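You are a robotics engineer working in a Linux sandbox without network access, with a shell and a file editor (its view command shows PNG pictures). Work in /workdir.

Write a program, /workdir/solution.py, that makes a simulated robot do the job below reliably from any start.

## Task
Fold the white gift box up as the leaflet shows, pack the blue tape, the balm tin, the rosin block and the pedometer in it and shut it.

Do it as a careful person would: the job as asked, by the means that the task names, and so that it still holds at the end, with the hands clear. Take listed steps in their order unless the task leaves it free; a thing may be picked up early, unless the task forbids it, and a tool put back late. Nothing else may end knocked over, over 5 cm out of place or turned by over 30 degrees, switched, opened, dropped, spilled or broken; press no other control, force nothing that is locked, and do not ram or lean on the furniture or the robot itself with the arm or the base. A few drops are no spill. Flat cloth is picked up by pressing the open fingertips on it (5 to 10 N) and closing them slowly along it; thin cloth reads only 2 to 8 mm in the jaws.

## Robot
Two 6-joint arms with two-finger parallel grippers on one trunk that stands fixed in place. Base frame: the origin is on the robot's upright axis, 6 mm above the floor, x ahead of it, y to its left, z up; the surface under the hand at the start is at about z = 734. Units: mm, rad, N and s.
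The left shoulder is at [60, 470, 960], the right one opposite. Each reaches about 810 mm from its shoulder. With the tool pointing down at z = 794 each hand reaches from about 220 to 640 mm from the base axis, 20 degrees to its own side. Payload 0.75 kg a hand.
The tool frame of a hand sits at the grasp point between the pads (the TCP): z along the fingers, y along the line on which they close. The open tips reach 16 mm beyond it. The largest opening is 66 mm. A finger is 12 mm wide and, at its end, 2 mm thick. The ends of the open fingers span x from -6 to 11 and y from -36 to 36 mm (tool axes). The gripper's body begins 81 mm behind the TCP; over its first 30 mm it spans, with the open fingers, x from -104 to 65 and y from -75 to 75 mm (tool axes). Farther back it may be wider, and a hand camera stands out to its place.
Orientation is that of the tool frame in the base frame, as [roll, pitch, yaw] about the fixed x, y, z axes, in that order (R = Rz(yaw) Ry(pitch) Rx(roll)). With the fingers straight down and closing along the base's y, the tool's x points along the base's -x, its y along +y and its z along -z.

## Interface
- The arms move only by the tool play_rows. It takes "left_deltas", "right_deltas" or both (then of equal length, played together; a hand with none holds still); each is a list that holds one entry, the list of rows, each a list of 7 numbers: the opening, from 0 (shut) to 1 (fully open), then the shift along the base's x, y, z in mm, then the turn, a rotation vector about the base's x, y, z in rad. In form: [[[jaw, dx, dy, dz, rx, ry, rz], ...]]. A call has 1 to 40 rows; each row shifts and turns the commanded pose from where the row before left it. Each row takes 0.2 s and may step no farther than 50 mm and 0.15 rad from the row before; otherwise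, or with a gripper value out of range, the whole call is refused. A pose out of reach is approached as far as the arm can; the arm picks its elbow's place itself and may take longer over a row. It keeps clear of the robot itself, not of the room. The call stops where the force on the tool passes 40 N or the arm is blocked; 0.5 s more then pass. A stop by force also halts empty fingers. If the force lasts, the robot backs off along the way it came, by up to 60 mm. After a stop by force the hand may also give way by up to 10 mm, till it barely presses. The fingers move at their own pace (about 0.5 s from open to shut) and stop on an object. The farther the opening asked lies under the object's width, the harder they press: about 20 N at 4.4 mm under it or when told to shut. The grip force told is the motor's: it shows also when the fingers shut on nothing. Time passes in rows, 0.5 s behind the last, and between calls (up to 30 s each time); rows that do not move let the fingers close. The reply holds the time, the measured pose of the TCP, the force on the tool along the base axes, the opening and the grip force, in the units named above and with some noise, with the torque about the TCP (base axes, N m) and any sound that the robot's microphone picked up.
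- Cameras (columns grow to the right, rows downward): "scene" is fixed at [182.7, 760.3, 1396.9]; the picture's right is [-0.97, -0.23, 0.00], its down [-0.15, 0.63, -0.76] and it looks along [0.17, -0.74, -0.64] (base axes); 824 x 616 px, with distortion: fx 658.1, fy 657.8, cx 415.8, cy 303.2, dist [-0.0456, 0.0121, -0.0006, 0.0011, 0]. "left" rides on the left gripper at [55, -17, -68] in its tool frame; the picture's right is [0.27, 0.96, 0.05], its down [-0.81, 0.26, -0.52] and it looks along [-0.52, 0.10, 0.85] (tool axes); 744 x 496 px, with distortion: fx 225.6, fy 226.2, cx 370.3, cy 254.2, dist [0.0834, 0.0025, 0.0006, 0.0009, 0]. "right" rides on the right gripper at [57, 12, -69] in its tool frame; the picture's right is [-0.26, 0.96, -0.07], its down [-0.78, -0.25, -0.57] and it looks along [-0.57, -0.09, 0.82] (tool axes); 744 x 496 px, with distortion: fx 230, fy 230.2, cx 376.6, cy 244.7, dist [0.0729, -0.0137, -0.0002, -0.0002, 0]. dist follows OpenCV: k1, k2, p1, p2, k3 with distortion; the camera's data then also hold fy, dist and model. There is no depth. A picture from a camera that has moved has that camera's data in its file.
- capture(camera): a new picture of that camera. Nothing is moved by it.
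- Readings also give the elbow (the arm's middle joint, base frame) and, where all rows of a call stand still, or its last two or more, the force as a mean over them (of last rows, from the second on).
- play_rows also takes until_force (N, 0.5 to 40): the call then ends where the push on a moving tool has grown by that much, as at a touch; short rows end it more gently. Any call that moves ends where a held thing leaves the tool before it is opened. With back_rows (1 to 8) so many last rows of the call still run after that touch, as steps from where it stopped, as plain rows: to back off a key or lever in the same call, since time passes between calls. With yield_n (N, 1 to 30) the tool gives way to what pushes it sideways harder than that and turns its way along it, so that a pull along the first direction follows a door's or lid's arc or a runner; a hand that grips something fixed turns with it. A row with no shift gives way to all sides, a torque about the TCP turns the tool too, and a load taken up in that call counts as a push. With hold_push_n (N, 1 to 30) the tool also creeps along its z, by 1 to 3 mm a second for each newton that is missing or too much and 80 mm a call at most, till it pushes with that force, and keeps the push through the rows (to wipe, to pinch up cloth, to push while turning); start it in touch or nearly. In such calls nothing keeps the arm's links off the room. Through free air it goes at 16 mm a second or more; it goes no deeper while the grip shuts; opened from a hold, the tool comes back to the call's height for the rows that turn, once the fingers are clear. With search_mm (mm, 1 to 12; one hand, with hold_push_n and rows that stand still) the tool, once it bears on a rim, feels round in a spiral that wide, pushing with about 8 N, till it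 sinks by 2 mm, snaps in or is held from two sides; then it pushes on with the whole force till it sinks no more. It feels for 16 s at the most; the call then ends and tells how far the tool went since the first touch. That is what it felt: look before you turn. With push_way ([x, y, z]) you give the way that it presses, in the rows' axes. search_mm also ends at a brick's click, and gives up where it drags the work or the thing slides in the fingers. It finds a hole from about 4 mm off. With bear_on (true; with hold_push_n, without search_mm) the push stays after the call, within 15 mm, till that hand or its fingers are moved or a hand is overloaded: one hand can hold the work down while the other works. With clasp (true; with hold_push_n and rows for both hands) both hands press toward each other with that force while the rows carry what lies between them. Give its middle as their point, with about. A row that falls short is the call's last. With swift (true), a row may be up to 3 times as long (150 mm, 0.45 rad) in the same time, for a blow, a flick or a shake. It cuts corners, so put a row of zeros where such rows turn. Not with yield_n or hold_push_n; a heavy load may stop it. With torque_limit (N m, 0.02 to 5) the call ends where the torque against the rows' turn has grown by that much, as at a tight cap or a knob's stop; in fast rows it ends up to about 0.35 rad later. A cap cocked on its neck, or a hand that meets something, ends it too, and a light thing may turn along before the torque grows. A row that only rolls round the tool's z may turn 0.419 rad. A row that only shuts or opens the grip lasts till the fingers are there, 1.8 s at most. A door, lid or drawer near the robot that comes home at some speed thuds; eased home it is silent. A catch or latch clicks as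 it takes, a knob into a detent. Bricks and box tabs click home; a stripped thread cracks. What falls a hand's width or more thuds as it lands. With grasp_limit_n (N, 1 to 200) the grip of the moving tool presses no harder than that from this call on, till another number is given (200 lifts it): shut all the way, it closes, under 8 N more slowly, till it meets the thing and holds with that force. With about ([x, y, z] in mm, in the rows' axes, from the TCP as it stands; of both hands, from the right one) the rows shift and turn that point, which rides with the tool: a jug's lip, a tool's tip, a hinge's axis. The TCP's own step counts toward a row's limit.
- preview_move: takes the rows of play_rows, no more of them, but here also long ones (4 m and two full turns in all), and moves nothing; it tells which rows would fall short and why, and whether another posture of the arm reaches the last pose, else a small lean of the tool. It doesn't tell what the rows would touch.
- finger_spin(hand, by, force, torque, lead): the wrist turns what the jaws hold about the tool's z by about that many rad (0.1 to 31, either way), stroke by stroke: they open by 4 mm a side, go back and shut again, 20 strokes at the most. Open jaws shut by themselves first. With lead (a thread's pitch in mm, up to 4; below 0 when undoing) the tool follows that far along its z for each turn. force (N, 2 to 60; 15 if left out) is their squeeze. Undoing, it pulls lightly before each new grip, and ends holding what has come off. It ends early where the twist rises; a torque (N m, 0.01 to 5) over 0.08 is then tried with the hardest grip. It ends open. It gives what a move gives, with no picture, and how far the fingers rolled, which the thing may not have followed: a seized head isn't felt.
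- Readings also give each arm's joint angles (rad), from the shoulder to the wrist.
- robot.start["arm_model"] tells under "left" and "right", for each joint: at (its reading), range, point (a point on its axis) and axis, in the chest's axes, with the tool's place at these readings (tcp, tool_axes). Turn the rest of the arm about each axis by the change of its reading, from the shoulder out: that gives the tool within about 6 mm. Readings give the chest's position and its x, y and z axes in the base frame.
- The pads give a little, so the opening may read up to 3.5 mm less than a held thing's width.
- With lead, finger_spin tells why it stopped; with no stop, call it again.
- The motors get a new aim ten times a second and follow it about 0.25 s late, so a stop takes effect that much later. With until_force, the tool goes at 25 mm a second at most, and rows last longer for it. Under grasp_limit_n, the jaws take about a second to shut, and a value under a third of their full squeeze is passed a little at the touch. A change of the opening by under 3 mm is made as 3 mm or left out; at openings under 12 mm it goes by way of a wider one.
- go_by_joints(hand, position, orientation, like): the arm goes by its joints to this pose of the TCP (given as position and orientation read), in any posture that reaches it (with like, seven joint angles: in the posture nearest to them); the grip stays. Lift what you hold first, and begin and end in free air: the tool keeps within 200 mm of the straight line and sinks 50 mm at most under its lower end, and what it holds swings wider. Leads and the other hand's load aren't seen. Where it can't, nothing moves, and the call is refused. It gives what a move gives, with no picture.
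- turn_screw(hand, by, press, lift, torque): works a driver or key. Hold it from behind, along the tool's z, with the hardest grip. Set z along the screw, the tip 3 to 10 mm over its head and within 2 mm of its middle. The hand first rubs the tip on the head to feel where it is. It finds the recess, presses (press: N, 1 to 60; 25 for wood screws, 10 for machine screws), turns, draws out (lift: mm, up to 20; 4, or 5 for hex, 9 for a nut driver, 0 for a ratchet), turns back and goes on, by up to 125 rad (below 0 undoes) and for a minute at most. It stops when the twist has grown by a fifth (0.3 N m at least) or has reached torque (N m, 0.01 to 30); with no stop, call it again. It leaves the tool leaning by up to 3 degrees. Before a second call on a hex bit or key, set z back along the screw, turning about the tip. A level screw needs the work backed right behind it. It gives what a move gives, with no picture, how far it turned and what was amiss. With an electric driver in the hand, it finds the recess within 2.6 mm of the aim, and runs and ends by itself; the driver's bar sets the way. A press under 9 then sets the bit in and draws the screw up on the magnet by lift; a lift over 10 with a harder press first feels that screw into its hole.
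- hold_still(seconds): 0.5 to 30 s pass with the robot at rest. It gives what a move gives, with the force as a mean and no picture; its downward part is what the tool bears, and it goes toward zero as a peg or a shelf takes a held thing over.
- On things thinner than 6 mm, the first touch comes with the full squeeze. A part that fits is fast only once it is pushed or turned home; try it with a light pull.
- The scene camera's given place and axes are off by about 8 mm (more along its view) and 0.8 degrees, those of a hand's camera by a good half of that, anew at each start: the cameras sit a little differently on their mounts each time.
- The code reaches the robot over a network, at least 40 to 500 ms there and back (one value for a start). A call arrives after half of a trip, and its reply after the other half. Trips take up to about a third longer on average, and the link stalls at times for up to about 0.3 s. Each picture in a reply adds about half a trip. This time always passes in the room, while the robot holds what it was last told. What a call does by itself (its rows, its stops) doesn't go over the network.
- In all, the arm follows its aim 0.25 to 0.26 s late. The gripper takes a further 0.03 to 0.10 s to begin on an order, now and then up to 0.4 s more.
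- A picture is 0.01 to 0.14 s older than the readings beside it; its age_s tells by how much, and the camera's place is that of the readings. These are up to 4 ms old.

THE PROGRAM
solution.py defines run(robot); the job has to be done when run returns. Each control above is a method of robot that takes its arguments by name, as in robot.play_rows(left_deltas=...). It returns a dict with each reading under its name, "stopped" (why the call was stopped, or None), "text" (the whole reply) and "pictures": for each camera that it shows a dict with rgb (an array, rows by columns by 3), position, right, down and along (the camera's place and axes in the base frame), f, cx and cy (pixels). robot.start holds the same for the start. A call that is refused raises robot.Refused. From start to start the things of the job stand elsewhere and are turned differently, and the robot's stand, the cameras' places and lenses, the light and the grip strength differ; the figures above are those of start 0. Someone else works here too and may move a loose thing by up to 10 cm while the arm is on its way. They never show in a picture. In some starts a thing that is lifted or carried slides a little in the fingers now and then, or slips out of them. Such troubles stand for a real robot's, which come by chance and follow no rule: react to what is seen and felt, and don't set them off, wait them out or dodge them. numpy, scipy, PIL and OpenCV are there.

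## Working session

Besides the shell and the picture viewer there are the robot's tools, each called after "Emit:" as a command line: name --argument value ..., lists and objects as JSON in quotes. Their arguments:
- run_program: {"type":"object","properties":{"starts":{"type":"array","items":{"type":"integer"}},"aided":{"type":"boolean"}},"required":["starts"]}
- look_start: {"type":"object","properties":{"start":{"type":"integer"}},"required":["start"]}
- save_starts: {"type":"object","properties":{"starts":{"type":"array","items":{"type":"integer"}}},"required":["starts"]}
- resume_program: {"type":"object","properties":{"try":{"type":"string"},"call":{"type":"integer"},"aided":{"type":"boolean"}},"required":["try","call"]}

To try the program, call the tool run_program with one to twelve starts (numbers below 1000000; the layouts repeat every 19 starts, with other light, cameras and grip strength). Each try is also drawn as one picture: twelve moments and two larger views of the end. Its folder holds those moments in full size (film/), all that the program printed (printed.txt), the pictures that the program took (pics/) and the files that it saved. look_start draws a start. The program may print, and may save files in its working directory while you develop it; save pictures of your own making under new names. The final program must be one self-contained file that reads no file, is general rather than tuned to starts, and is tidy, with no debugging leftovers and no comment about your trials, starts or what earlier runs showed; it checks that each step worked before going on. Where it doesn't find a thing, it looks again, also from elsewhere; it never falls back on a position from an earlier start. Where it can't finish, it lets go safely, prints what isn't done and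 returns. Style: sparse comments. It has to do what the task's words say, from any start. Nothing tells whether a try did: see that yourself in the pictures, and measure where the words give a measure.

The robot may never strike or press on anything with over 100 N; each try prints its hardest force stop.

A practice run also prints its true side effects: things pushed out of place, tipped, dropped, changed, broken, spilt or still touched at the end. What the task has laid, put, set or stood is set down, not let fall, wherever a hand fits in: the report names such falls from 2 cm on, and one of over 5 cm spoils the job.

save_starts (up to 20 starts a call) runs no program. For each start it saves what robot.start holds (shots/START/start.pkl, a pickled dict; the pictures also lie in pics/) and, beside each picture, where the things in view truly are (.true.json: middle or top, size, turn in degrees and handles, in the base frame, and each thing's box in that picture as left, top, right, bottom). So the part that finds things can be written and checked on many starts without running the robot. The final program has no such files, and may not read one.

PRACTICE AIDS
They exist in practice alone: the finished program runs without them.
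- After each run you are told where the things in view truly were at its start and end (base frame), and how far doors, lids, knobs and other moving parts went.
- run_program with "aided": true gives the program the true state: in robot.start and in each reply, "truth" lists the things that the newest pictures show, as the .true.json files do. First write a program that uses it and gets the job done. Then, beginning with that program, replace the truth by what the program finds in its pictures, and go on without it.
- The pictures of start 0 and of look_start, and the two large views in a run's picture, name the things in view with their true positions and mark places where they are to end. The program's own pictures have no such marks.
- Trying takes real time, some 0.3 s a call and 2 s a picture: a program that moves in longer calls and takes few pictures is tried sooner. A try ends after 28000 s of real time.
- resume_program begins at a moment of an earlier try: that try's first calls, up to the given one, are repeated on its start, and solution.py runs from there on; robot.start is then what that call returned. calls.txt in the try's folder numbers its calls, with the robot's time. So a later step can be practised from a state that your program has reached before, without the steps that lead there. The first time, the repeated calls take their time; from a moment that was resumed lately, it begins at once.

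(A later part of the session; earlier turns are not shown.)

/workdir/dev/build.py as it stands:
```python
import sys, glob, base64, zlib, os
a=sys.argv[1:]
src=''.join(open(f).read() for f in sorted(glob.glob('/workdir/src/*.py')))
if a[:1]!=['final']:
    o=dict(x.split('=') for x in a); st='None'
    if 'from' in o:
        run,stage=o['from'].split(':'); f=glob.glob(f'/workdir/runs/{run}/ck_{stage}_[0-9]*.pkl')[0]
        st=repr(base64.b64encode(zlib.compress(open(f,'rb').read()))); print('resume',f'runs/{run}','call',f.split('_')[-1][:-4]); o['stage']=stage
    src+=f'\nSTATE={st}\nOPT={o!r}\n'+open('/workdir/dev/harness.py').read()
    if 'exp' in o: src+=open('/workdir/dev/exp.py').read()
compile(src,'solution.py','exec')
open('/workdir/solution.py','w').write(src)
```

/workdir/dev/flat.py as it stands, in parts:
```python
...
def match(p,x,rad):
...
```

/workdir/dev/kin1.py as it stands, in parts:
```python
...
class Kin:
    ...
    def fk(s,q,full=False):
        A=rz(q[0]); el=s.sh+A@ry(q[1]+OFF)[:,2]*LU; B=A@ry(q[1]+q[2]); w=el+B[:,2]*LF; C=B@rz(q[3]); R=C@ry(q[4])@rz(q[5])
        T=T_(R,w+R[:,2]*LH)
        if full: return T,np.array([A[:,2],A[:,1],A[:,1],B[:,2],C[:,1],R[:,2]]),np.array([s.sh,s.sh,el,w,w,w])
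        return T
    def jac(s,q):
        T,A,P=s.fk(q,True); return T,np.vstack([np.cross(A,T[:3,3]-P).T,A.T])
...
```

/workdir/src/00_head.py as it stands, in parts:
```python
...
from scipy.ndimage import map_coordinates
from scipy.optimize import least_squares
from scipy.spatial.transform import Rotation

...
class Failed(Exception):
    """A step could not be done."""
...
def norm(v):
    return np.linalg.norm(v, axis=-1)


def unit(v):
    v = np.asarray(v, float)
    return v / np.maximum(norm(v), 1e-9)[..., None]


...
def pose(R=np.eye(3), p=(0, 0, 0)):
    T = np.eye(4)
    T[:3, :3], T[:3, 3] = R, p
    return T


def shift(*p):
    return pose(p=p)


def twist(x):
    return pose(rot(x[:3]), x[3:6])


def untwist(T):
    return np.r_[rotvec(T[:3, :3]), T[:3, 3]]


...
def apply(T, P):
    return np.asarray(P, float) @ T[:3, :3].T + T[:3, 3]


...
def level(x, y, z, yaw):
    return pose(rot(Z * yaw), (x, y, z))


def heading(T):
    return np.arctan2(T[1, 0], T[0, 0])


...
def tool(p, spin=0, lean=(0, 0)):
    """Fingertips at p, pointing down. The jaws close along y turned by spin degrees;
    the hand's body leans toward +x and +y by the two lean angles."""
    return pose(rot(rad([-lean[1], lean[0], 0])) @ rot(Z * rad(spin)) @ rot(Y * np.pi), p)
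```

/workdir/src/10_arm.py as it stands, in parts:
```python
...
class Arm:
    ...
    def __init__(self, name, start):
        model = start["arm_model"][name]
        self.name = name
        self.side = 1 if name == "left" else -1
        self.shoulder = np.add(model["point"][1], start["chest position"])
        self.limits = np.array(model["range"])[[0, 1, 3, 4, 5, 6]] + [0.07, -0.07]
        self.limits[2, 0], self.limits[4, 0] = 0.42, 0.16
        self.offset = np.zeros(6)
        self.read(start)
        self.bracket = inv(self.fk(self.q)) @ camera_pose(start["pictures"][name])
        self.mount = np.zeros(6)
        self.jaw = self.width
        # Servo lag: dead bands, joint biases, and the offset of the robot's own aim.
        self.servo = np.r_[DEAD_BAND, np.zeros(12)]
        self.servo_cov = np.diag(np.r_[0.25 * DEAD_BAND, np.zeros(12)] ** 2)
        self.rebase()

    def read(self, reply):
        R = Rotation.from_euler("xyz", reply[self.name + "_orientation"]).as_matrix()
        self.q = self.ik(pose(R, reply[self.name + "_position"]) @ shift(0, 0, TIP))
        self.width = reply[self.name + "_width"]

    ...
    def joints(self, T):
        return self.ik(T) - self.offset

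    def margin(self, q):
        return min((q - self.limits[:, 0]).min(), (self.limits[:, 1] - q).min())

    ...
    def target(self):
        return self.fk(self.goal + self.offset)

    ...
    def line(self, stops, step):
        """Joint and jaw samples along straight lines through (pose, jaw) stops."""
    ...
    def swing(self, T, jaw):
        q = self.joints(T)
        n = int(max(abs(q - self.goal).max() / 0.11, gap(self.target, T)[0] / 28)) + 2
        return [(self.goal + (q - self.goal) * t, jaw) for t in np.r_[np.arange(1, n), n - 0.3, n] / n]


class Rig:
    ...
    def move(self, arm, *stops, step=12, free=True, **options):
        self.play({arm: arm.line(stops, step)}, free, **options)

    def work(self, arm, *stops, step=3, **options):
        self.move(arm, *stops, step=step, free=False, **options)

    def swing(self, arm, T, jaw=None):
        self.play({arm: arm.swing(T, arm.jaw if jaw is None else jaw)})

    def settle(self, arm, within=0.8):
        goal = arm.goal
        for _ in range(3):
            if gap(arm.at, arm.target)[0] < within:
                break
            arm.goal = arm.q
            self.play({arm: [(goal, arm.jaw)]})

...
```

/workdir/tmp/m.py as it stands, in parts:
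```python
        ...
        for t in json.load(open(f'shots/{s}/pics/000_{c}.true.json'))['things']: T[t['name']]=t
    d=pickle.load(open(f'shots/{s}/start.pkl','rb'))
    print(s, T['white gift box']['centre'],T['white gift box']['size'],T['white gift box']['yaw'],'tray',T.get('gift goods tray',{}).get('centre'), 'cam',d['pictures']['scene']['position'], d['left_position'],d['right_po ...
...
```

View /workdir/tmp/m.png

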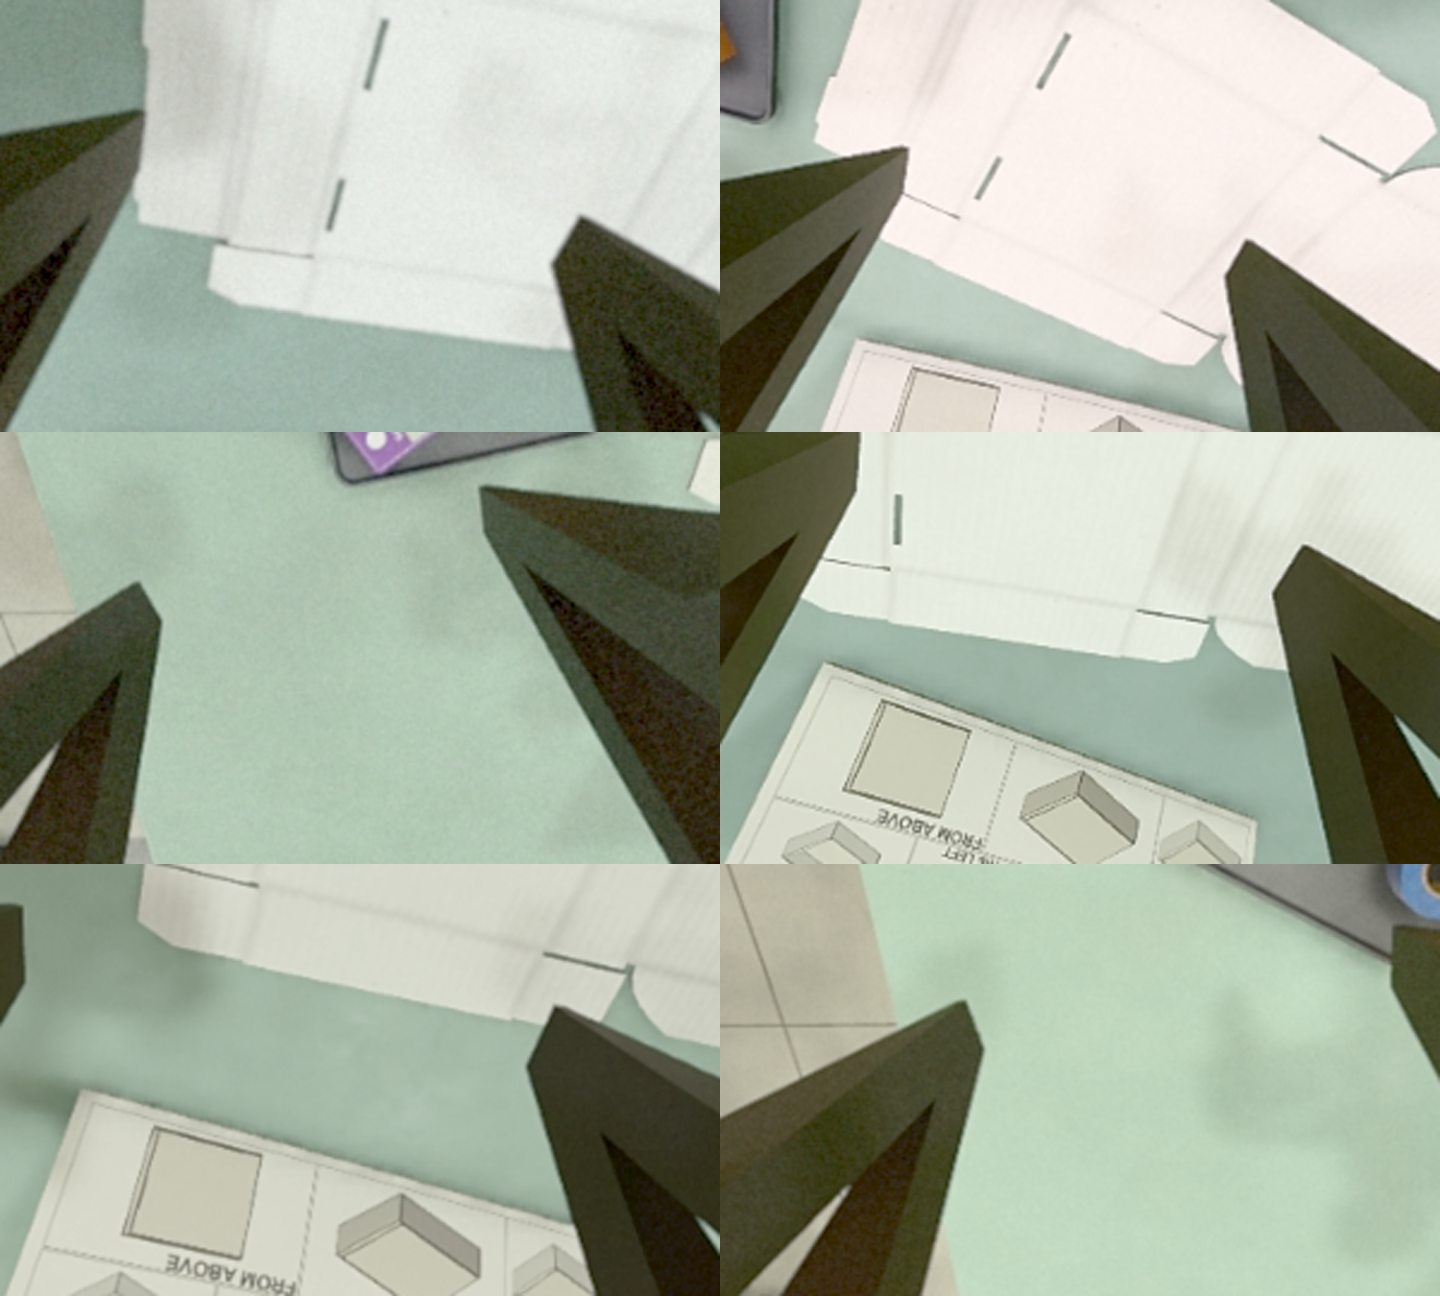

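```bash
cd /workdir; cat > src/20_view.py <<'E'

# ---------------------------------------------------------------- pictures

def camera_pose(picture):
    axes = np.column_stack([picture["right"], picture["down"], picture["along"]])
    return pose(Rotation.from_matrix(axes).as_matrix(), picture["position"])


class View:
    """One picture, with the joints and jaw of the arm that took it."""

    def __init__(self, picture, arm=None):
        self.rgb = cv2.GaussianBlur(np.asarray(picture["rgb"], np.float32), (0, 0), 0.7)
        self.red = self.rgb[..., 0]
        self.focal = vec(picture["f"], picture.get("fy", picture["f"]))
        self.centre = vec(picture["cx"], picture["cy"])
        self.dist = np.asarray(picture.get("dist", np.zeros(5)), float)
        self.arm = arm
        if arm:
            self.q, self.width = arm.q, arm.width

    def project(self, P):
        k1, k2, p1, p2, k3 = self.dist
        flat = P[..., :2] / np.maximum(P[..., 2:], 1e-3)
        x, y = np.moveaxis(flat, -1, 0)
        r2 = x * x + y * y
        k = 1 + r2 * (k1 + r2 * (k2 + r2 * k3))
        bent = np.stack([x * k + 2 * p1 * x * y + p2 * (r2 + 2 * x * x),
                         y * k + p1 * (r2 + 2 * y * y) + 2 * p2 * x * y], -1)
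        return np.where(r2[..., None] < 4, bent, np.clip(flat, -20, 20) * 2) * self.focal + self.centre

    def rays(self, uv):
        bent = (np.asarray(uv, float).reshape(-1, 1, 2) - self.centre) / self.focal
        flat = cv2.undistortPointsIter(bent, np.eye(3), self.dist, None, None, (cv2.TERM_CRITERIA_COUNT, 20, 0))
        return np.column_stack([flat[:, 0], np.ones(len(flat))])


def sample(image, uv):
    return map_coordinates(image, [uv[..., 1], uv[..., 0]], order=1, cval=np.nan)


def edge_normals(view, P, along, outward):
    uv = view.project(P)
    n = unit(view.project(P + 0.1 * along) - uv)[:, ::-1] * [-1, 1]
    return uv, n * np.sign((n * (view.project(P + 0.1 * outward) - uv)).sum(1))[:, None]


def seek_edges(image, uv, n, reach, darkest=0):
    """The steepest fall in brightness along each normal: found, and where."""
    k = np.arange(-reach - 1, reach + 1.01, 0.5)
    v = sample(image, uv[:, None] + n[:, None] * k[:, None])
    fall = np.nan_to_num(v[:, :-4] - v[:, 4:])
    lit = (v > darkest).astype(np.uint8)
    fall *= cv2.erode(lit, np.ones((1, 15), np.uint8))[:, 2:-2]
    j = (fall * np.exp(-0.5 * (k[2:-2] / reach) ** 2)).argmax(1)
    found = (j > 0) & (j < fall.shape[1] - 1)
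    a, b, c = (fall[np.arange(len(j)), np.clip(j + i, 0, fall.shape[1] - 1)] for i in (-1, 0, 1))
    at = k[j + 2] + np.clip(0.25 * (c - a) / np.maximum(2 * b - a - c, 1e-3), -0.75, 0.75)
    return found & (b > 16), uv + n * at[:, None]


def edge_points(segments, spacing):
    """Points, and directions there, spread along line segments."""
    points, along = [], []
    for a, b in segments:
        n = int(norm(b - a) / spacing)
        for t in (np.arange(n) + 0.5) / max(n, 1):
            points.append(a + (b - a) * t)
            along.append(unit(b - a))
    return np.array(points), np.array(along)


def fit_edges(view, image, T, edges, reaches, spread, darkest=0):
    """Refine T, a rigid shape's pose in the camera. Also gives the fit's weights and the points that agree."""
    P, along, outward = edges
    x = np.zeros(6)
    for reach in reaches:
        M = twist(x) @ T
        uv, n = edge_normals(view, apply(M, P), along @ M[:3, :3].T, outward @ M[:3, :3].T)
        ok, seen = seek_edges(image, uv, n, reach, darkest)
        soft = max(reach / 5, 0.6)

        def miss(x):
            px = ((view.project(apply(twist(x) @ T, P[ok])) - seen[ok]) * n[ok]).sum(1)
            return np.r_[px, 0.5 * soft * x / spread]

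        fit = least_squares(miss, x, loss="cauchy", f_scale=soft, x_scale=spread, max_nfev=12)
        x = fit.x
    ok[ok] = close = abs(fit.fun[:-6]) < 0.9
    J = fit.jac[:-6][close]
    return twist(x) @ T, J.T @ J, ok

E
cat > tmp/f.py <<'E'
import sys; sys.path.insert(0,'dev')
import pickle
for f in ['00_head','10_arm','20_view']: exec(open(f'src/{f}.py').read())
np.set_printoptions(precision=2,suppress=True,linewidth=200)
def fing(g,w):
    A=vec(g[0],0,0);B=vec(g[1],0,0);C=vec(g[1],g[2],0);A2=vec(g[3],0,-30);C2=vec(g[4],g[5],-30)
    P=[];D=[];O=[]
    for s in (1,-1):
        for a,b,o,n in [(A,B,vec(0,0,1),12),(A,A2,vec(-1,0,0),14),(C,C2,vec(0,1,0),14)]:
            for t in np.linspace(.15,.85,n):
                m=vec(1,s,1); P.append((a+(b-a)*t+[0,w/2+g[6],0])*m); D.append(unit(b-a)*m); O.append(o*m)
    return np.array(P),np.array(D),np.array(O)
V=[]
for s in range(19):
    d=pickle.load(open(f'shots/{s}/start.pkl','rb'))
    for h in HANDS:
        a=Arm(h,d); V.append((a,[View(d['pictures'][h],a)],s))
        if s in (0,16):
            for e in pickle.load(open(f'runs/005_start{s}/log.pkl','rb'))[1]:
                if e['h']==h and 'pic' in e and 30<e['r'][h+'_width']<60: a.read(e['r']); V[-1][1].append(View(e['pic'],a))
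g=vec(-6,6,1.5,-9,10,14,0)
for it in range(4):
    M=[];Ts=[]
    for a,vs,s in V:
        v=vs[0]; T,W,ok=fit_edges(v,255-v.rgb[...,1],inv(a.bracket),fing(g,v.width),[20,12,6,3,2],vec(.004,.004,.004,4,4,4)); Ts.append(T)
        if it==3 and (s in (0,16) or ok.sum()<70): print(s,a.name,ok.sum(),untwist(inv(a.bracket)@inv(T))*[1000,1000,1000,1,1,1],inv(T)[:3,3]-a.bracket[:3,3], (inv(T)@inv(a.bracket))[:3,3])
        for v in vs:
            P,D,O=fing(g,v.width); uv,n=edge_normals(v,apply(T,P),D@T[:3,:3].T,O@T[:3,:3].T); M.append((len(Ts)-1,v,n,*seek_edges(255-v.rgb[...,1],uv,n,12 if it==0 else 3)))
    def res(x):
        Tn=[twist(x[7+6*i:13+6*i])@T for i,T in enumerate(Ts)]; FP={w:fing(x,w)[0] for w in {m[1].width for m in M}}
        return np.concatenate([((v.project(apply(Tn[i],FP[v.width][ok]))-m[ok])*n[ok]).sum(1) for i,v,n,ok,m in M]+[untwist(T@a.bracket)/vec(.004,.004,.004,3,3,3)*.5 for T,(a,_,_) in zip(Tn,V)])
    r=least_squares(res,np.r_[g,np.zeros(6*len(V))],loss='soft_l1',f_scale=.5,x_scale='jac',max_nfev=8); g=r.x[:7]; print(g,np.median(abs(r.fun)))
E_=np.array([untwist(inv(T)@inv(a.bracket)) for T,(a,_,_) in zip(Ts,V)]); print(np.median(E_,0),E_.std(0))
print(np.array([a.bracket[:3,3] for a,_,_ in V]).min(0),np.array([a.bracket[:3,3] for a,_,_ in V]).max(0))
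E
python3 tmp/f.py
```

```text
[ -4.82   6.    -0.27 -11.09  10.54  11.9    0.11] 0.23171355994020743
[-3.69  7.29 -0.68 -8.49 15.03  8.08  0.87] 0.14064754125380308
[-3.49  7.35 -0.36 -8.32 14.94  8.74  0.81] 0.13058010494607258
0 left 80 [ 19.02 -27.63  -5.35   7.25   3.03  -8.14] [ 3.7   6.93 -8.14] [ 4.43  3.79 -7.07]
0 right 80 [-2.95 30.75  8.25  1.38  9.13 -7.24] [ -3.4   -0.36 -11.23] [ -4.46   2.62 -11.62]
16 left 80 [ -1.13 -28.69 -11.84   2.93   3.64   4.09] [-4.22  4.22  1.72] [-5.18  1.59  1.57]
16 right 80 [19.4  63.04 21.99 -4.52  4.05 -4.09] [ 0.7  -4.83 -5.46] [ 0.49  1.72 -4.22]
17 right 63 [ 1.51 12.76 12.49 -2.98  5.53 -6.82] [ 0.51 -3.23 -8.68] [ 0.22 -1.9  -8.66]
[-3.51  7.34 -0.39 -8.35 14.94  8.66  0.82] 0.12801691517244707
[-0.   -0.    0.    0.55  1.07 -2.31] [0.03 0.01 0.01 3.54 2.23 4.18]
[ 42.18 -20.29 -86.73] [ 57.87  20.32 -80.32]
```

```bash
cd /workdir; python3 - <<'E'
s=open('src/20_view.py').read()
i=s.index('def fit_edges')
s=s[:i]+'''def solve(miss, x, spread, soft, rounds=3):
    """Robust least squares with a prior of the given spread around zero. Gives x, misses and Jacobian."""
    for _ in range(rounds):
        r = miss(x)
        J = np.column_stack([miss(x + step) - r for step in np.diag(spread * 1e-3)]) * 1e3
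        w = 1 / (soft ** 2 + r ** 2)
        x = x - spread * np.linalg.solve(J.T * w @ J + np.eye(len(x)), J.T @ (w * r) + x / spread)
    return x, miss(x), J / spread


def fit_edges(view, image, T, edges, reaches, spread, darkest=0):
    """Refine T, a rigid shape's pose in the camera. Also gives the fit's weights and the points that agree."""
    P, along, outward = edges
    x = np.zeros(6)
    for reach in reaches:
        M = twist(x) @ T
        uv, n = edge_normals(view, apply(M, P), along @ M[:3, :3].T, outward @ M[:3, :3].T)
        ok, seen = seek_edges(image, uv, n, reach, darkest)

        def miss(x):
            return ((view.project(apply(twist(x) @ T, P[ok])) - seen[ok]) * n[ok]).sum(1)

        x, r, J = solve(miss, x, spread, max(reach / 5, 0.6))
    ok[ok] = close = abs(r) < 0.9
    return twist(x) @ T, J[close].T @ J[close], ok

'''
open('src/20_view.py','w').write(s)
s=open('src/00_head.py').read().replace('from scipy.optimize import least_squares\n','');open('src/00_head.py','w').write(s)
E
sed -i 's/^import pickle/import pickle; from scipy.optimize import least_squares/' tmp/f.py; python3 tmp/f.py
```

```text
[ -6.14   5.36  -1.64 -11.01  12.73   8.66   0.73] 0.1566836135842821
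[-3.3   7.61 -0.68 -8.17 15.08  8.75  0.69] 0.13571543697819727
[-3.3   7.53 -0.43 -8.16 15.07  8.76  0.69] 0.12970932963691484
0 left 79 [ 4.69 -4.   -9.81  4.5   1.47 -7.43] [ 3.86  3.96 -6.86] [ 4.18  3.48 -6.55]
0 right 77 [-2.45  4.54  7.46  4.31  8.83 -6.55] [ -4.3    2.47 -10.72] [ -4.61   2.86 -10.88]
3 left 67 [ -1.48  -5.15 -17.57   2.47  -1.75   0.06] [2.03 2.01 1.01] [1.7  1.36 0.99]
9 left 69 [ 1.29 -6.32 -7.35  1.25  1.69 -0.01] [-1.06  1.59 -0.88] [-1.09  0.95 -0.75]
9 right 65 [-3.59  7.46  9.36  0.15  3.76  2.95] [-4.66 -1.03  0.2 ] [-5.12 -0.36  0.04]
12 right 63 [ 6.56  5.59 16.4   0.81  0.55 -5.59] [ 2.67  1.73 -4.7 ] [ 3.07  2.47 -4.29]
14 right 61 [-1.98  6.23  8.8   6.83  3.76 -2.73] [-3.02  5.77 -5.08] [-3.4   6.41 -5.19]
16 left 72 [ -1.37  -8.69 -10.31   1.07   3.28   4.6 ] [-4.78  2.39  2.15] [-5.11  1.58  2.08]
16 right 64 [ 4.64  3.79 18.29  1.73  2.19 -2.18] [-0.63  1.44 -3.18] [-0.27  2.1  -2.78]
17 right 61 [ 1.56  2.03 10.61 -1.86  5.27 -6.34] [ 0.1  -2.17 -8.17] [ 0.14 -1.89 -8.09]
[-3.31  7.5  -0.36 -8.17 15.08  8.7   0.69] 0.12870168347781658
[-0.   -0.   -0.    0.14  1.02 -1.66] [0.01 0.   0.01 3.42 2.29 4.12]
[ 42.18 -20.29 -86.73] [ 57.87  20.32 -80.32]
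```

```bash
cd /workdir; cat > src/30_box.py <<'E'

# ---------------------------------------------------------------- the box

# Box frame: origin in the middle of the floor panel, y toward the lid. Outlines are given for x > 0.
CARD = 3.0
HALF_OUTLINE = [
    (0, -187.3), (27.2, -187.3), (29.2, -190.4), (60.4, -190.4), (62.4, -187.3), (75.9, -187.3), (78.8, -141.5),
    (78.8, -134.5), (84.6, -134.5), (84.6, -143.2), (117.8, -143.2), (127.8, -122.7), (127.8, -83), (129.6, -83),
    (129.6, 83), (127.8, 83), (127.8, 118.8), (117.6, 138.9), (84.7, 138.9), (84.7, 135), (77.7, 135),
    (77.7, 140.9), (86.3, 143.1), (97.6, 151.7), (108.2, 167.8), (117.1, 184.7), (117.1, 275.8), (78, 291.2),
    (77.8, 298), (72.3, 298), (60.6, 337.7), (0, 337.7)]
HALF_SLOT = [(26.6, -82), (26.6, -77.8), (63, -77.8), (63, -82), (26.6, -82)]


def blank_edges():
    lines = [np.insert(np.array(line, float), 2, CARD / 2, 1) for line in (HALF_OUTLINE, HALF_SLOT)]
    lines += [line[::-1] * [-1, 1, 1] for line in lines]
    P, along = edge_points([(a, b) for line in lines for a, b in zip(line, line[1:]) if norm(b - a) > 9], 2.5)
    return P, along, np.cross(along, Z)


BLANK = blank_edges()


def search_blank(view, camera, z, yaws, near=None):
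    """The place on the plane at height z where the picture's edges best match the flat blank."""
    cell, half = 4.0, 90
    xs, ys = np.meshgrid(np.arange(0, 900, cell), np.arange(-700, 900, cell), indexing="ij")
    top = sample(view.red, view.project(apply(inv(camera), np.stack([xs, ys, xs * 0 + z], -1))))
    top = np.log(np.where(top > 40, top, np.nan))
    slope = np.nan_to_num(np.stack(np.gradient(top), -1))
    slope = cv2.GaussianBlur((slope / np.hypot(norm(slope), 0.12)[..., None]).astype(np.float32), (0, 0), 2)
    slope = cv2.copyMakeBorder(slope, half, half, half, half, cv2.BORDER_CONSTANT)
    allowed = True if near is None else np.hypot(xs - near[0], ys - near[1]) < 70
    best = []
    for yaw in yaws:
        R = rot(Z * yaw)
        shape = np.zeros((2 * half + 1, 2 * half + 1, 2), np.float32)
        i, j = np.round(BLANK[0] @ R.T / cell).astype(int).T[:2] + half
        np.add.at(shape, (i, j), -(BLANK[2] @ R.T)[:, :2])
        score = cv2.matchTemplate(slope, shape, cv2.TM_CCORR) * allowed
        k = score.argmax()
        best.append((score.flat[k], xs.flat[k], ys.flat[k], z, yaw))
    return level(*max(best)[1:])


def fit_blank(view, T, reaches=(20, 14, 9, 6, 4, 3, 2)):
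    """The flat blank's pose in the camera and the weights of that fit, or None where it does not match."""
    T, weights, ok = fit_edges(view, view.red, T, BLANK, reaches, vec(0.05, 0.05, 0.05, 20, 20, 20), darkest=35)
    if ok.sum() < 200:
        return None
    uv = view.project(apply(T, BLANK[0]))
    lit = sample(cv2.erode(view.red, np.ones((7, 7))), uv) > 45
    return (T, weights) if (ok & lit).sum() > 0.6 * lit.sum() else None

E
cat > src/40_survey.py <<'E'

# ---------------------------------------------------------------- calibration

class Survey:
    """Calibrates joints and cameras against pictures of the flat blank and touches on it."""

    ARM_SPREAD = np.r_[[0.03] * 3, [0.06] * 3, [0.007] * 3, 4, 4, 6]
    SCENE_SPREAD = np.r_[[0.015] * 3, 10, 10, 20]
    PLAY = np.diag(vec(0.002, 0.002, 0.002, 0.5, 0.5, 0.4) ** 2)

    def __init__(self, rig):
        self.arms = rig.arms
        self.scene_given = camera_pose(rig.robot.start["pictures"]["scene"])
        self.scene = self.scene_given
        self.places, self.sightings, self.touches = [], [], []
        self.z = 742.0

    @property
    def box(self):
        x, y, yaw = self.places[-1]
        return level(x, y, self.z, yaw)

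    def camera(self, arm, q=None):
        if arm is None:
            return self.scene
        return arm.fk((arm.q if q is None else q) + arm.offset) @ arm.bracket @ twist(arm.mount)

    def new_place(self, T):
        self.places.append(vec(T[0, 3], T[1, 3], heading(T)))

    def add(self, view, T, weights):
        cov = np.linalg.inv(weights / 4 + np.eye(6) * 1e-6) + self.PLAY
        q = view.q if view.arm else None
        self.sightings.append((view.arm, q, len(self.places) - 1, inv(T), np.linalg.cholesky(np.linalg.inv(cov)).T))
        self.adjust()

    def adjust(self):
        places, z = np.array(self.places), self.z

        def miss(x):
            for arm, part in zip(self.arms, x[:24].reshape(2, 12)):
                arm.offset, arm.mount = part[:6], part[6:]
            self.scene = self.scene_given @ twist(x[24:30])
            self.z = z + x[30]
            self.places = list(places + x[31:].reshape(-1, 3))
            boxes = [level(p[0], p[1], self.z, p[2]) for p in self.places]
            seen = [W @ untwist(inv(self.camera(arm, q)) @ boxes[i] @ T) for arm, q, i, T, W in self.sightings]
            felt = [(arm.fk(q + arm.offset)[2, 3] - self.z - CARD / 2) / 0.3 for arm, q in self.touches]
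            return np.concatenate(seen + [felt])

        x = np.concatenate([np.r_[a.offset, a.mount] for a in self.arms]
                           + [untwist(inv(self.scene_given) @ self.scene), np.zeros(1 + places.size)])
        spread = np.r_[self.ARM_SPREAD, self.ARM_SPREAD, self.SCENE_SPREAD, 20, [50, 50, 0.2] * len(places)]
        self.misses = solve(miss, x, spread * 2, 2.0)[1]

E
cat > src/50_job.py <<'E'

# ---------------------------------------------------------------- the job

class Job(Rig):
    STEPS = ("find_blank", "calibrate_both")

    def __init__(self, robot):
        super().__init__(robot)
        self.survey = Survey(self)
        self.box = None

    def look(self, arm=None):
        name = arm.name if arm else "scene"
        return View(self.robot.capture(camera=name)["pictures"][name], arm)

    def park(self, arm):
        self.swing(arm, tool((330, 330 * arm.side, 990), -30 * arm.side))

    def spot_blank(self, view):
        camera = self.survey.camera(view.arm)
        found = fit_blank(view, inv(camera) @ search_blank(view, camera, self.survey.z, rad(np.arange(-180, 180, 4))))
        if found:
            self.survey.new_place(camera @ found[0])
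            self.survey.add(view, *found)
            self.box = self.survey.box
        return bool(found)

    def sight_blank(self, arm):
        view, camera = self.look(arm), self.survey.camera(arm)
        found = fit_blank(view, inv(camera) @ self.box)
        if not found:
            yaws = heading(self.box) + rad(np.arange(-9, 10, 3))
            found = fit_blank(view, inv(camera) @ search_blank(view, camera, self.survey.z, yaws, self.box[:2, 3]))
        if found:
            self.survey.add(view, *found)
            self.box = self.survey.box
        return bool(found)

    def find_blank(self):
        if self.spot_blank(View(self.robot.start["pictures"]["scene"])):
            return
        raise Failed("the flat box was not found")

    def viewpoints(self, arm, count):
        """Varied postures from which the hand's camera sees much of the blank."""
        rng, options = np.random.default_rng(1), []
        for _ in range(3000):
            p = apply(self.box, rng.uniform((-90, -260, 55), (50, 200, 170)))
            T = tool(p, rng.uniform(-180, 180), rng.uniform(-32, 32, 2))
            q, body = arm.joints(T), apply(T, (-20, 0, -110))
            rays = unit(apply(inv(T @ arm.bracket) @ self.box, BLANK[0][::8]))
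            seen = (abs(rays[:, 0]) < 1.3 * rays[:, 2]) & (abs(rays[:, 1] / rays[:, 2] + 0.45) < 0.5)
            if (arm.margin(q) > 0.12 and abs(q[3]) < 1.3 and seen.mean() > 0.45
                    and body[0] > 280 and apply(inv(self.box), body)[0] < 90):
                options.append(q)
        options = np.array(options)
        chosen = [options[norm(options - np.median(options, 0)).argmin()]]
        while len(chosen) < count:
            apart = norm((options[:, None] - chosen) * [3, 3, 2, 2, 1.5, 0.8]).min(1)
            chosen.append(options[apart.argmax()])
        return [arm.fk(q + arm.offset) for q in chosen[:1] + sorted(chosen[1:], key=lambda q: q[5])]

    def touch(self, arm, T):
        """Lower the shut fingertips from above T until they rest on something."""
        self.move(arm, (shift(0, 0, 25) @ T, 0), shift(0, 0, 16) @ T)
        self.settle(arm)
        for height in np.arange(12, -25, -4):
            before = arm.at[2, 3]
            self.work(arm, shift(0, 0, height) @ T, step=2)
            print('  touch', height, arm.at[2,3]-self.survey.z)
            if before - arm.at[2, 3] < 1.5 and arm.at[2, 3] - arm.target[2, 3] > 3:
                return
        raise Failed("the fingertips did not meet the card")

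    def calibrate(self, arm):
        for T in self.viewpoints(arm, 9):
            self.swing(arm, T, OPEN)
            print(self.sight_blank(arm), gap(arm.at, arm.target), arm.servo[:12]*1000, arm.servo[12:])
        print(arm.offset*1000, arm.mount, self.survey.z)
        T = self.box @ tool((-20, -40 + 40 * arm.side, CARD / 2), -40 * arm.side)
        self.swing(arm, shift(0, 0, 70) @ T, 0)
        self.touch(arm, T)
        self.survey.touches.append((arm, arm.q))
        self.survey.adjust()
        self.box = self.survey.box
        print(arm.offset*1000, arm.mount, self.survey.z, self.survey.places, np.sqrt(np.mean(self.survey.misses**2)))
        self.move(arm, shift(0, 0, 100) @ arm.target)
        self.park(arm)

    def calibrate_both(self):
        self.calibrate(self.left)
        self.calibrate(self.right)

E
cat > dev/harness.py <<'E'
import pickle, base64, zlib, io, traceback, time
np.set_printoptions(precision=1,suppress=True,linewidth=200)
SHORT={'left side':'Ls','right side':'Rs','left front ear':'Lf','right front ear':'Rf','left back ear':'Lb','right back ear':'Rb','front wall':'F','wall top':'T','inner wall':'I','back wall':'B','lid':'lid','left lid wing':'Lw','right lid wing':'Rw','lid flap':'flap'}
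class Spy:
    def __init__(s,robot): s.r=robot; s.start=robot.start; s.Refused=robot.Refused; s.n=0; s.last=robot.start; s.move=robot.start; s.keys=set(robot.start)|{'taken'}; s.pics=[]
    def __getattr__(s,k):
        f=getattr(s.r,k)
        def g(**kw):
            s.n+=1; r=s.last=f(**kw)
            if 't' in r: s.move=r
            for key in r:
                if key not in s.keys and 'allow a turn' not in key and not key.startswith(('left_','right_','chest')) and key!='t': print('   [',s.n,key,r[key],']')
            if r['stopped']: print('   [',s.n,'STOP',r['stopped'],']')
            return r
        return g
class Pk(pickle.Pickler):
    def persistent_id(s,o):
        if isinstance(o,Spy): return 'spy'
        if isinstance(o,type) and o.__module__==Spy.__module__: return o.__name__
def true_state(job,cam='scene',reply=None):
    r=reply or job.robot.capture(camera=cam); o={}
    for t in r.get('truth',[]):
        n=t['name'][15:]
        if n in SHORT: o[SHORT[n]]=t['now']
        elif t['name']=='white gift box': o['box']=t['centre']+[t['yaw'],t['tilt']]
    return o
def T_(job,label='',cam='scene'):
    o=true_state(job,cam); m=job.robot.move
    s=' '.join(f'{k}={v:.0f}' for k,v in o.items() if k!='box' and abs(v)>0.5)
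    hs=''
    for a in job.arms:
        p=apply(inv(job.box),a.at[:3,3])
        if p[2]<200: hs+=f" {a.name[0]}{p}e{p-apply(inv(job.box),a.target[:3,3])}w{a.width:.0f}F{np.array(m[a.name+'_wrist_force']).round().astype(int)}"
    print(f'#{job.robot.n} {label}: {s} box{[round(v) for v in o.get("box",[])]}{hs}'); return o
def checkpoint(job,name):
    with open(f'ck_{name}_{job.robot.n}.pkl','wb') as f: Pk(f).dump((job,job.robot.n))
def run(robot):
    spy=Spy(robot)
    if STATE:
        class Up(pickle.Unpickler):
            def persistent_load(s,k): return spy if k=='spy' else globals()[k]
        job,spy.n=Up(io.BytesIO(zlib.decompress(base64.b64decode(STATE)))).load()
    else: job=Job(spy)
    steps=list(Job.STEPS)
    if STATE: steps=steps[steps.index(OPT['stage'])+1:] if OPT['stage'] in steps else []
    if 'to' in OPT: steps=steps[:steps.index(OPT['to'])+1] if OPT['to'] in steps else []
    try:
        for s in steps:
            getattr(job,s)(); checkpoint(job,s)
        if 'exp' in OPT: globals()[OPT['exp']](job)
    except Exception:
        print(traceback.format_exc()[-900:])
E
cat > dev/exp.py <<'E'
def e1(j):
    L,R=j.arms; B=j.box
    H=B@tool((30,-50,1.5),90,(0,-25))
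    j.swing(R,shift(0,0,60)@H,50); j.move(R,shift(0,0,6)@H); j.settle(R); j.work(R,shift(0,0,-10)@H); T_(j,'hold')
    checkpoint(j,'held')
    def P(x,z,lean=-20): return B@tool((x,55,z),-90,(lean,15))
    j.swing(L,P(-138,60),0); j.move(L,P(-138,6)); j.settle(L); j.work(L,P(-138,-4)); T_(j,'down','left')
    j.work(L,P(-129,-4),step=1.5); T_(j,'in','left')
    j.work(L,P(-126,-4),step=1.5); T_(j,'in','left')
    for a in (10,20,40,60,90):
        j.work(L,P(-81.5-44*np.cos(rad(a)),44*np.sin(rad(a))-2),step=2); T_(j,a,'left')
    j.work(L,P(-140,45)); T_(j,'off')
E
python3 dev/build.py exp=e1
```

```text
(no output)
```

Emit:
run_program --starts '[0]' --aided true

```text
start 0: the program ran to its end; ended at 165 s after 64 calls; force stops 0; side effects: lifter box is still touched; picture: runs/006_start0/film.png
truly, at the start (base frame, mm): white gift box middle [390.0, 57.0, 735.0], turned -14.0 degrees; blue tape middle [272.0, -260.0, 748.0], turned 16.0 degrees; white gift box inside top [391.0, 58.0, 737.0], turned -14.0 degrees; balm tin middle [288.0, -204.0, 748.0], turned -5.0 degrees; rosin block middle [359.0, -218.0, 748.0], turned 115.0 degrees; pedometer middle [374.0, -292.0, 747.0], turned 23.0 degrees; white gift box left front ear middle [261.0, -28.0, 735.0], turned to -0.0 degrees (shut 90.0, open 0.0); white gift box front wall middle [364.0, -51.0, 735.0], turned to -0.0 degrees (shut 90.0, open 0.0); white gift box left side middle [288.0, 81.0, 735.0], turned to 0.0 degrees (shut 90.0, open 0.0); white gift box wall top middle [358.0, -78.0, 735.0], turned to -0.0 degrees (shut 90.0, open 0.0); white gift box inner wall middle [352.0, -104.0, 735.0], turned to 0.0 degrees (shut 90.0, open 0.0); gift goods tray middle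 [313.0, -247.0, 739.0], turned -92.0 degrees; white gift box right front ear middle [467.0, -77.0, 735.0], turned to -0.0 degrees (shut 90.0, open 0.0); white gift box left back ear middle [314.0, 188.0, 735.0], turned to 0.0 degrees (shut 90.0, open 0.0); white gift box right side middle [493.0, 32.0, 735.0], turned to 0.0 degrees (shut 90.0, open 0.0); white gift box back wall middle [416.0, 164.0, 735.0], turned to -0.0 degrees (shut 90.0, open 0.0)
truly, at the end (base frame, mm): white gift box middle [395.0, 59.0, 735.0], turned -13.0 degrees; blue tape middle [272.0, -260.0, 748.0], turned 16.0 degrees; white gift box inside top [395.0, 61.0, 737.0], turned -13.0 degrees; balm tin middle [288.0, -204.0, 748.0], turned -5.0 degrees; rosin block middle [359.0, -218.0, 748.0], turned 115.0 degrees; pedometer middle [374.0, -292.0, 747.0], turned 23.0 degrees; white gift box front wall middle [369.0, -49.0, 735.0], turned to 0.0 degrees (shut 90.0, open 0.0); white gift box wall top middle [363.0, -76.0, 735.0], turned to -0.0 degrees (shut 90.0, open 0.0); white gift box right front ear middle [471.0, -75.0, 735.0], turned to 0.0 degrees (shut 90.0, open 0.0); white gift box right side middle [498.0, 34.0, 735.0], turned to 0.0 degrees (shut 90.0, open 0.0); white gift box left back ear middle [318.0, 190.0, 735.0], turned to 0.0 degrees (shut 90.0, open 0.0); white gift box left side middle [292.0, 83.0, 735.0], turned to 0.0 degrees (shut 90.0, open 0.0); white gift box inner wall middle [357.0, -102.0, 735.0], turned to -0.0 degrees (shut 90.0, open 0.0); white gift box left front ear middle [266.0, -26.0, 735.0], turned to 0.0 degrees (shut 90.0, open 0.0); white gift box back wall middle [420.0, 167.0, 735.0], turned to 0.0 degrees (shut 90.0, open 0.0); white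 gift box right back ear middle [523.0, 142.0, 735.0], turned to 0.0 degrees (shut 90.0, open 0.0)
truly, parts that move: white gift box left front ear turns from 90 (shut) to 0 (open) degrees: -0 at the start, -0 to -0 on the way, 0 at the end; white gift box front wall turns from 90 (shut) to 0 (open) degrees: -0 at the start, -0 to -0 on the way, 0 at the end; white gift box left side turns from 90 (shut) to 0 (open) degrees: 0 at the start, 0 to 0 on the way, 0 at the end; white gift box wall top turns from 90 (shut) to 0 (open) degrees: -0 at the start, -0 to -0 on the way, -0 at the end; white gift box inner wall turns from 90 (shut) to 0 (open) degrees: 0 at the start, 0 to 0 on the way, -0 at the end; white gift box right front ear turns from 90 (shut) to 0 (open) degrees: -0 at the start, -0 to -0 on the way, 0 at the end; white gift box left back ear turns from 90 (shut) to 0 (open) degrees: 0 at the start, 0 to 0 on the way, 0 at the end; white gift box right side turns from 90 (shut) to 0 (open) degrees: 0 at the start, 0 to 0 on the way, 0 at the end
.6 -0.9 -0.1] [ 0.   0.  -0.   0.5  0.9  3.2]
True (np.float64(0.9607717239043828), np.float64(0.027573456056054362)) [  3.   16.5   8.5   3.    4.    4.   -0.8 -18.4  -5.8   1.9  -4.1  -0.3] [ 0.   0.  -0.  -0.9 -0.4 -2.5]
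True (np.float64(1.6920837556972776), np.float64(0.0035506255243356985)) [  3.   15.    8.3   3.    4.    4.1   0.1 -17.4  -6.1   3.1  -3.2   0.5] [ 0.   0.  -0.  -1.  -0.1 -3.1]
True (np.float64(1.3017167736177087), np.float64(0.008455247180410725)) [  2.9  15.3   8.1   3.3   4.    4.1  -0.9 -17.5  -5.5  -2.1  -2.7  -2.6] [ 0.   0.  -0.  -1.1  0.1 -3.5]
True (np.float64(1.8345501483626308), np.float64(0.00802443993203837)) [  3.   15.2   7.8   3.3   4.4   4.1  -1.7 -19.6  -7.5  -2.1   2.8   2.6] [ 0.   0.  -0.  -0.8  0.3 -3.7]
True (np.float64(1.006450952900391), np.float64(0.010628987282984352)) [  3.1  16.6   8.8   3.3   4.5   4.   -1.  -27.3  -1.    5.8   2.1  -4.5] [ 0.   0.   0.   0.4 -0.1 -5.5]
True (np.float64(4.694180996520703), np.float64(0.011719477273865067)) [  3.4  16.6   7.3   3.2   3.5   4.3   1.2 -27.4   7.1  -4.4  -0.4  -3.1] [ 0.   0.   0.   0.2  0.4 -6.8]
True (np.float64(3.081227214299647), np.float64(0.0051933312713736985)) [  3.4  16.5   6.7   3.3   3.3   4.4   1.2 -30.4   1.1  -3.3   5.5  -0.3] [ 0.   0.   0.   0.5  1.  -7.3]
True (np.float64(5.513402898296006), np.float64(0.010721513131530575)) [  3.5  17.1   6.3   3.3   3.3   4.4   0.2 -35.6  -4.   -0.5   7.2  -0.5] [ 0.   0.   0.   0.5  0.9 -7.2]
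[ -9.3   2.1   2.4   4.   53.6 -19.1] [-0.   0.  -0.   4.3  6.4 -5.2] 733.6725289012912
  touch 12 17.19628047678566
[ -9.3   2.3   2.2   4.   53.6 -19.1] [-0.   0.  -0.   4.3  6.5 -5.2] 733.7074764478725 [array([385.3,  52.5,  -0.2])] 4.851697578859748
#63 hold:  box[395, 59, 735, -13, 0] r[ 32.3 -44.8   4.8]e[ 2.3  5.2 13.3]w51F[-10 -14  17]
Traceback (most recent call last):
  File "solution.py", line 625, in run
    if 'exp' in OPT: globals()[OPT['exp']](job)
                     ~~~~~~~~~~~~~~~~~~~~~^^^^^
  File "solution.py", line 634, in e1
    j.swing(L,P(-138,60),0); j.move(L,P(-138,6)); j.settle(L); j.work(L,P(-138,-4)); T_(j,'down','left')
                             ~~~~~~^^^^^^^^^^^^^
  File "solution.py", line 253, in move
    self.play({arm: arm.line(stops, step)}, free, **options)
    ~~~~~~~~~^^^^^^^^^^^^^^^^^^^^^^^^^^^^^^^^^^^^^^^^^^^^^^^
  File "solution.py", line 228, in play
    raise Failed(f"a pose is out of the {arm.name} arm's reach")
<run_path>.Failed: a pose is out of the left arm's reach
```

```bash
cd /workdir; sed 's/np.float64//g; s/\([0-9]\.[0-9][0-9][0-9]\)[0-9]*/\1/g' runs/006_start0/printed.txt | head -24 | cut -c1-200
```

```text
True ((2.543), (0.022)) [ 3.  19.2  7.8  3.   4.1  4.  -0.1 -1.4 -2.2  1.7 -1.2  0.5] [-0.  -0.   0.   1.1 -0.7 -1.7]
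True ((5.655), (0.031)) [  3.   22.5   7.8   3.    3.8   4.3  -4.9 -14.2  -2.2  -5.3   3.6  -2.1] [ -0.    0.    0.    1.5   0.4 -13.4]
True ((10.364), (0.027)) [  2.7  14.5   7.7   2.9   3.3   4.2  -2.6 -18.1 -12.   -6.2   0.5  -2.1] [ -0.   0.  -0.  -0.   2. -13.]
True ((3.144), (0.009)) [  2.7  14.1   7.3   2.9   3.2   4.2   0.2 -18.5  -7.8   1.1   1.7  -0.1] [ -0.    0.   -0.   -0.    1.9 -12.8]
True ((0.993), (0.006)) [  2.7  14.3   7.4   3.    3.6   4.   -1.4 -18.9  -7.3  -4.2  -0.8   0.6] [ -0.    0.   -0.    0.6   2.1 -12.7]
True ((2.108), (0.010)) [  2.7  15.1   8.    2.6   3.5   3.9  -2.5 -19.1  -9.6   4.9   0.7  -1.7] [ -0.    0.   -0.    0.9   1.9 -13.2]
True ((2.249), (0.011)) [  2.4  15.1   8.9   2.5   3.9   4.5  -7.1 -15.5  -8.6 -12.4  -1.5   6.4] [ -0.    0.   -0.    1.7   3.  -12.8]
True ((2.900), (0.010)) [  2.4  14.2   8.9   2.5   4.    4.5  -4.9 -20.1  -5.   -8.7  -6.5  -0.8] [ -0.    0.   -0.    1.3   3.1 -12.1]
True ((3.038), (0.004)) [  2.4  14.8   9.    2.5   3.9   4.4  -9.2 -26.7  -4.1  -3.5  -3.8  -7.4] [ -0.    0.   -0.    1.3   3.1 -12.1]
[-6.3  1.4  3.9  3.1 -3.7  4.8] [ 0.  -0.  -0.   5.2 -0.5 -5.7] 733.478
  touch 12 11.223
  touch 8 7.329
  touch 4 3.135
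  touch 0 2.230
  touch -4 2.226
[-6.3  2.   3.1  3.  -3.3  4.8] [ 0.  -0.  -0.   5.1 -0.3 -6.1] 733.876 [array([387.1,  54.2,  -0.2])] 0.533
True ((10.738), (0.020)) [ 3.  17.6  8.3  3.   4.   4.  -0.2 -9.1 -2.7 -0.6 -0.9 -0.1] [ 0.   0.  -0.   0.5  0.9  3.2]
True ((0.960), (0.027)) [  3.   16.5   8.5   3.    4.    4.   -0.8 -18.4  -5.8   1.9  -4.1  -0.3] [ 0.   0.  -0.  -0.9 -0.4 -2.5]
True ((1.692), (0.003)) [  3.   15.    8.3   3.    4.    4.1   0.1 -17.4  -6.1   3.1  -3.2   0.5] [ 0.   0.  -0.  -1.  -0.1 -3.1]
True ((1.301), (0.008)) [  2.9  15.3   8.1   3.3   4.    4.1  -0.9 -17.5  -5.5  -2.1  -2.7  -2.6] [ 0.   0.  -0.  -1.1  0.1 -3.5]
True ((1.834), (0.008)) [  3.   15.2   7.8   3.3   4.4   4.1  -1.7 -19.6  -7.5  -2.1   2.8   2.6] [ 0.   0.  -0.  -0.8  0.3 -3.7]
True ((1.006), (0.010)) [  3.1  16.6   8.8   3.3   4.5   4.   -1.  -27.3  -1.    5.8   2.1  -4.5] [ 0.   0.   0.   0.4 -0.1 -5.5]
True ((4.694), (0.011)) [  3.4  16.6   7.3   3.2   3.5   4.3   1.2 -27.4   7.1  -4.4  -0.4  -3.1] [ 0.   0.   0.   0.2  0.4 -6.8]
True ((3.081), (0.005)) [  3.4  16.5   6.7   3.3   3.3   4.4   1.2 -30.4   1.1  -3.3   5.5  -0.3] [ 0.   0.   0.   0.5  1.  -7.3]
```

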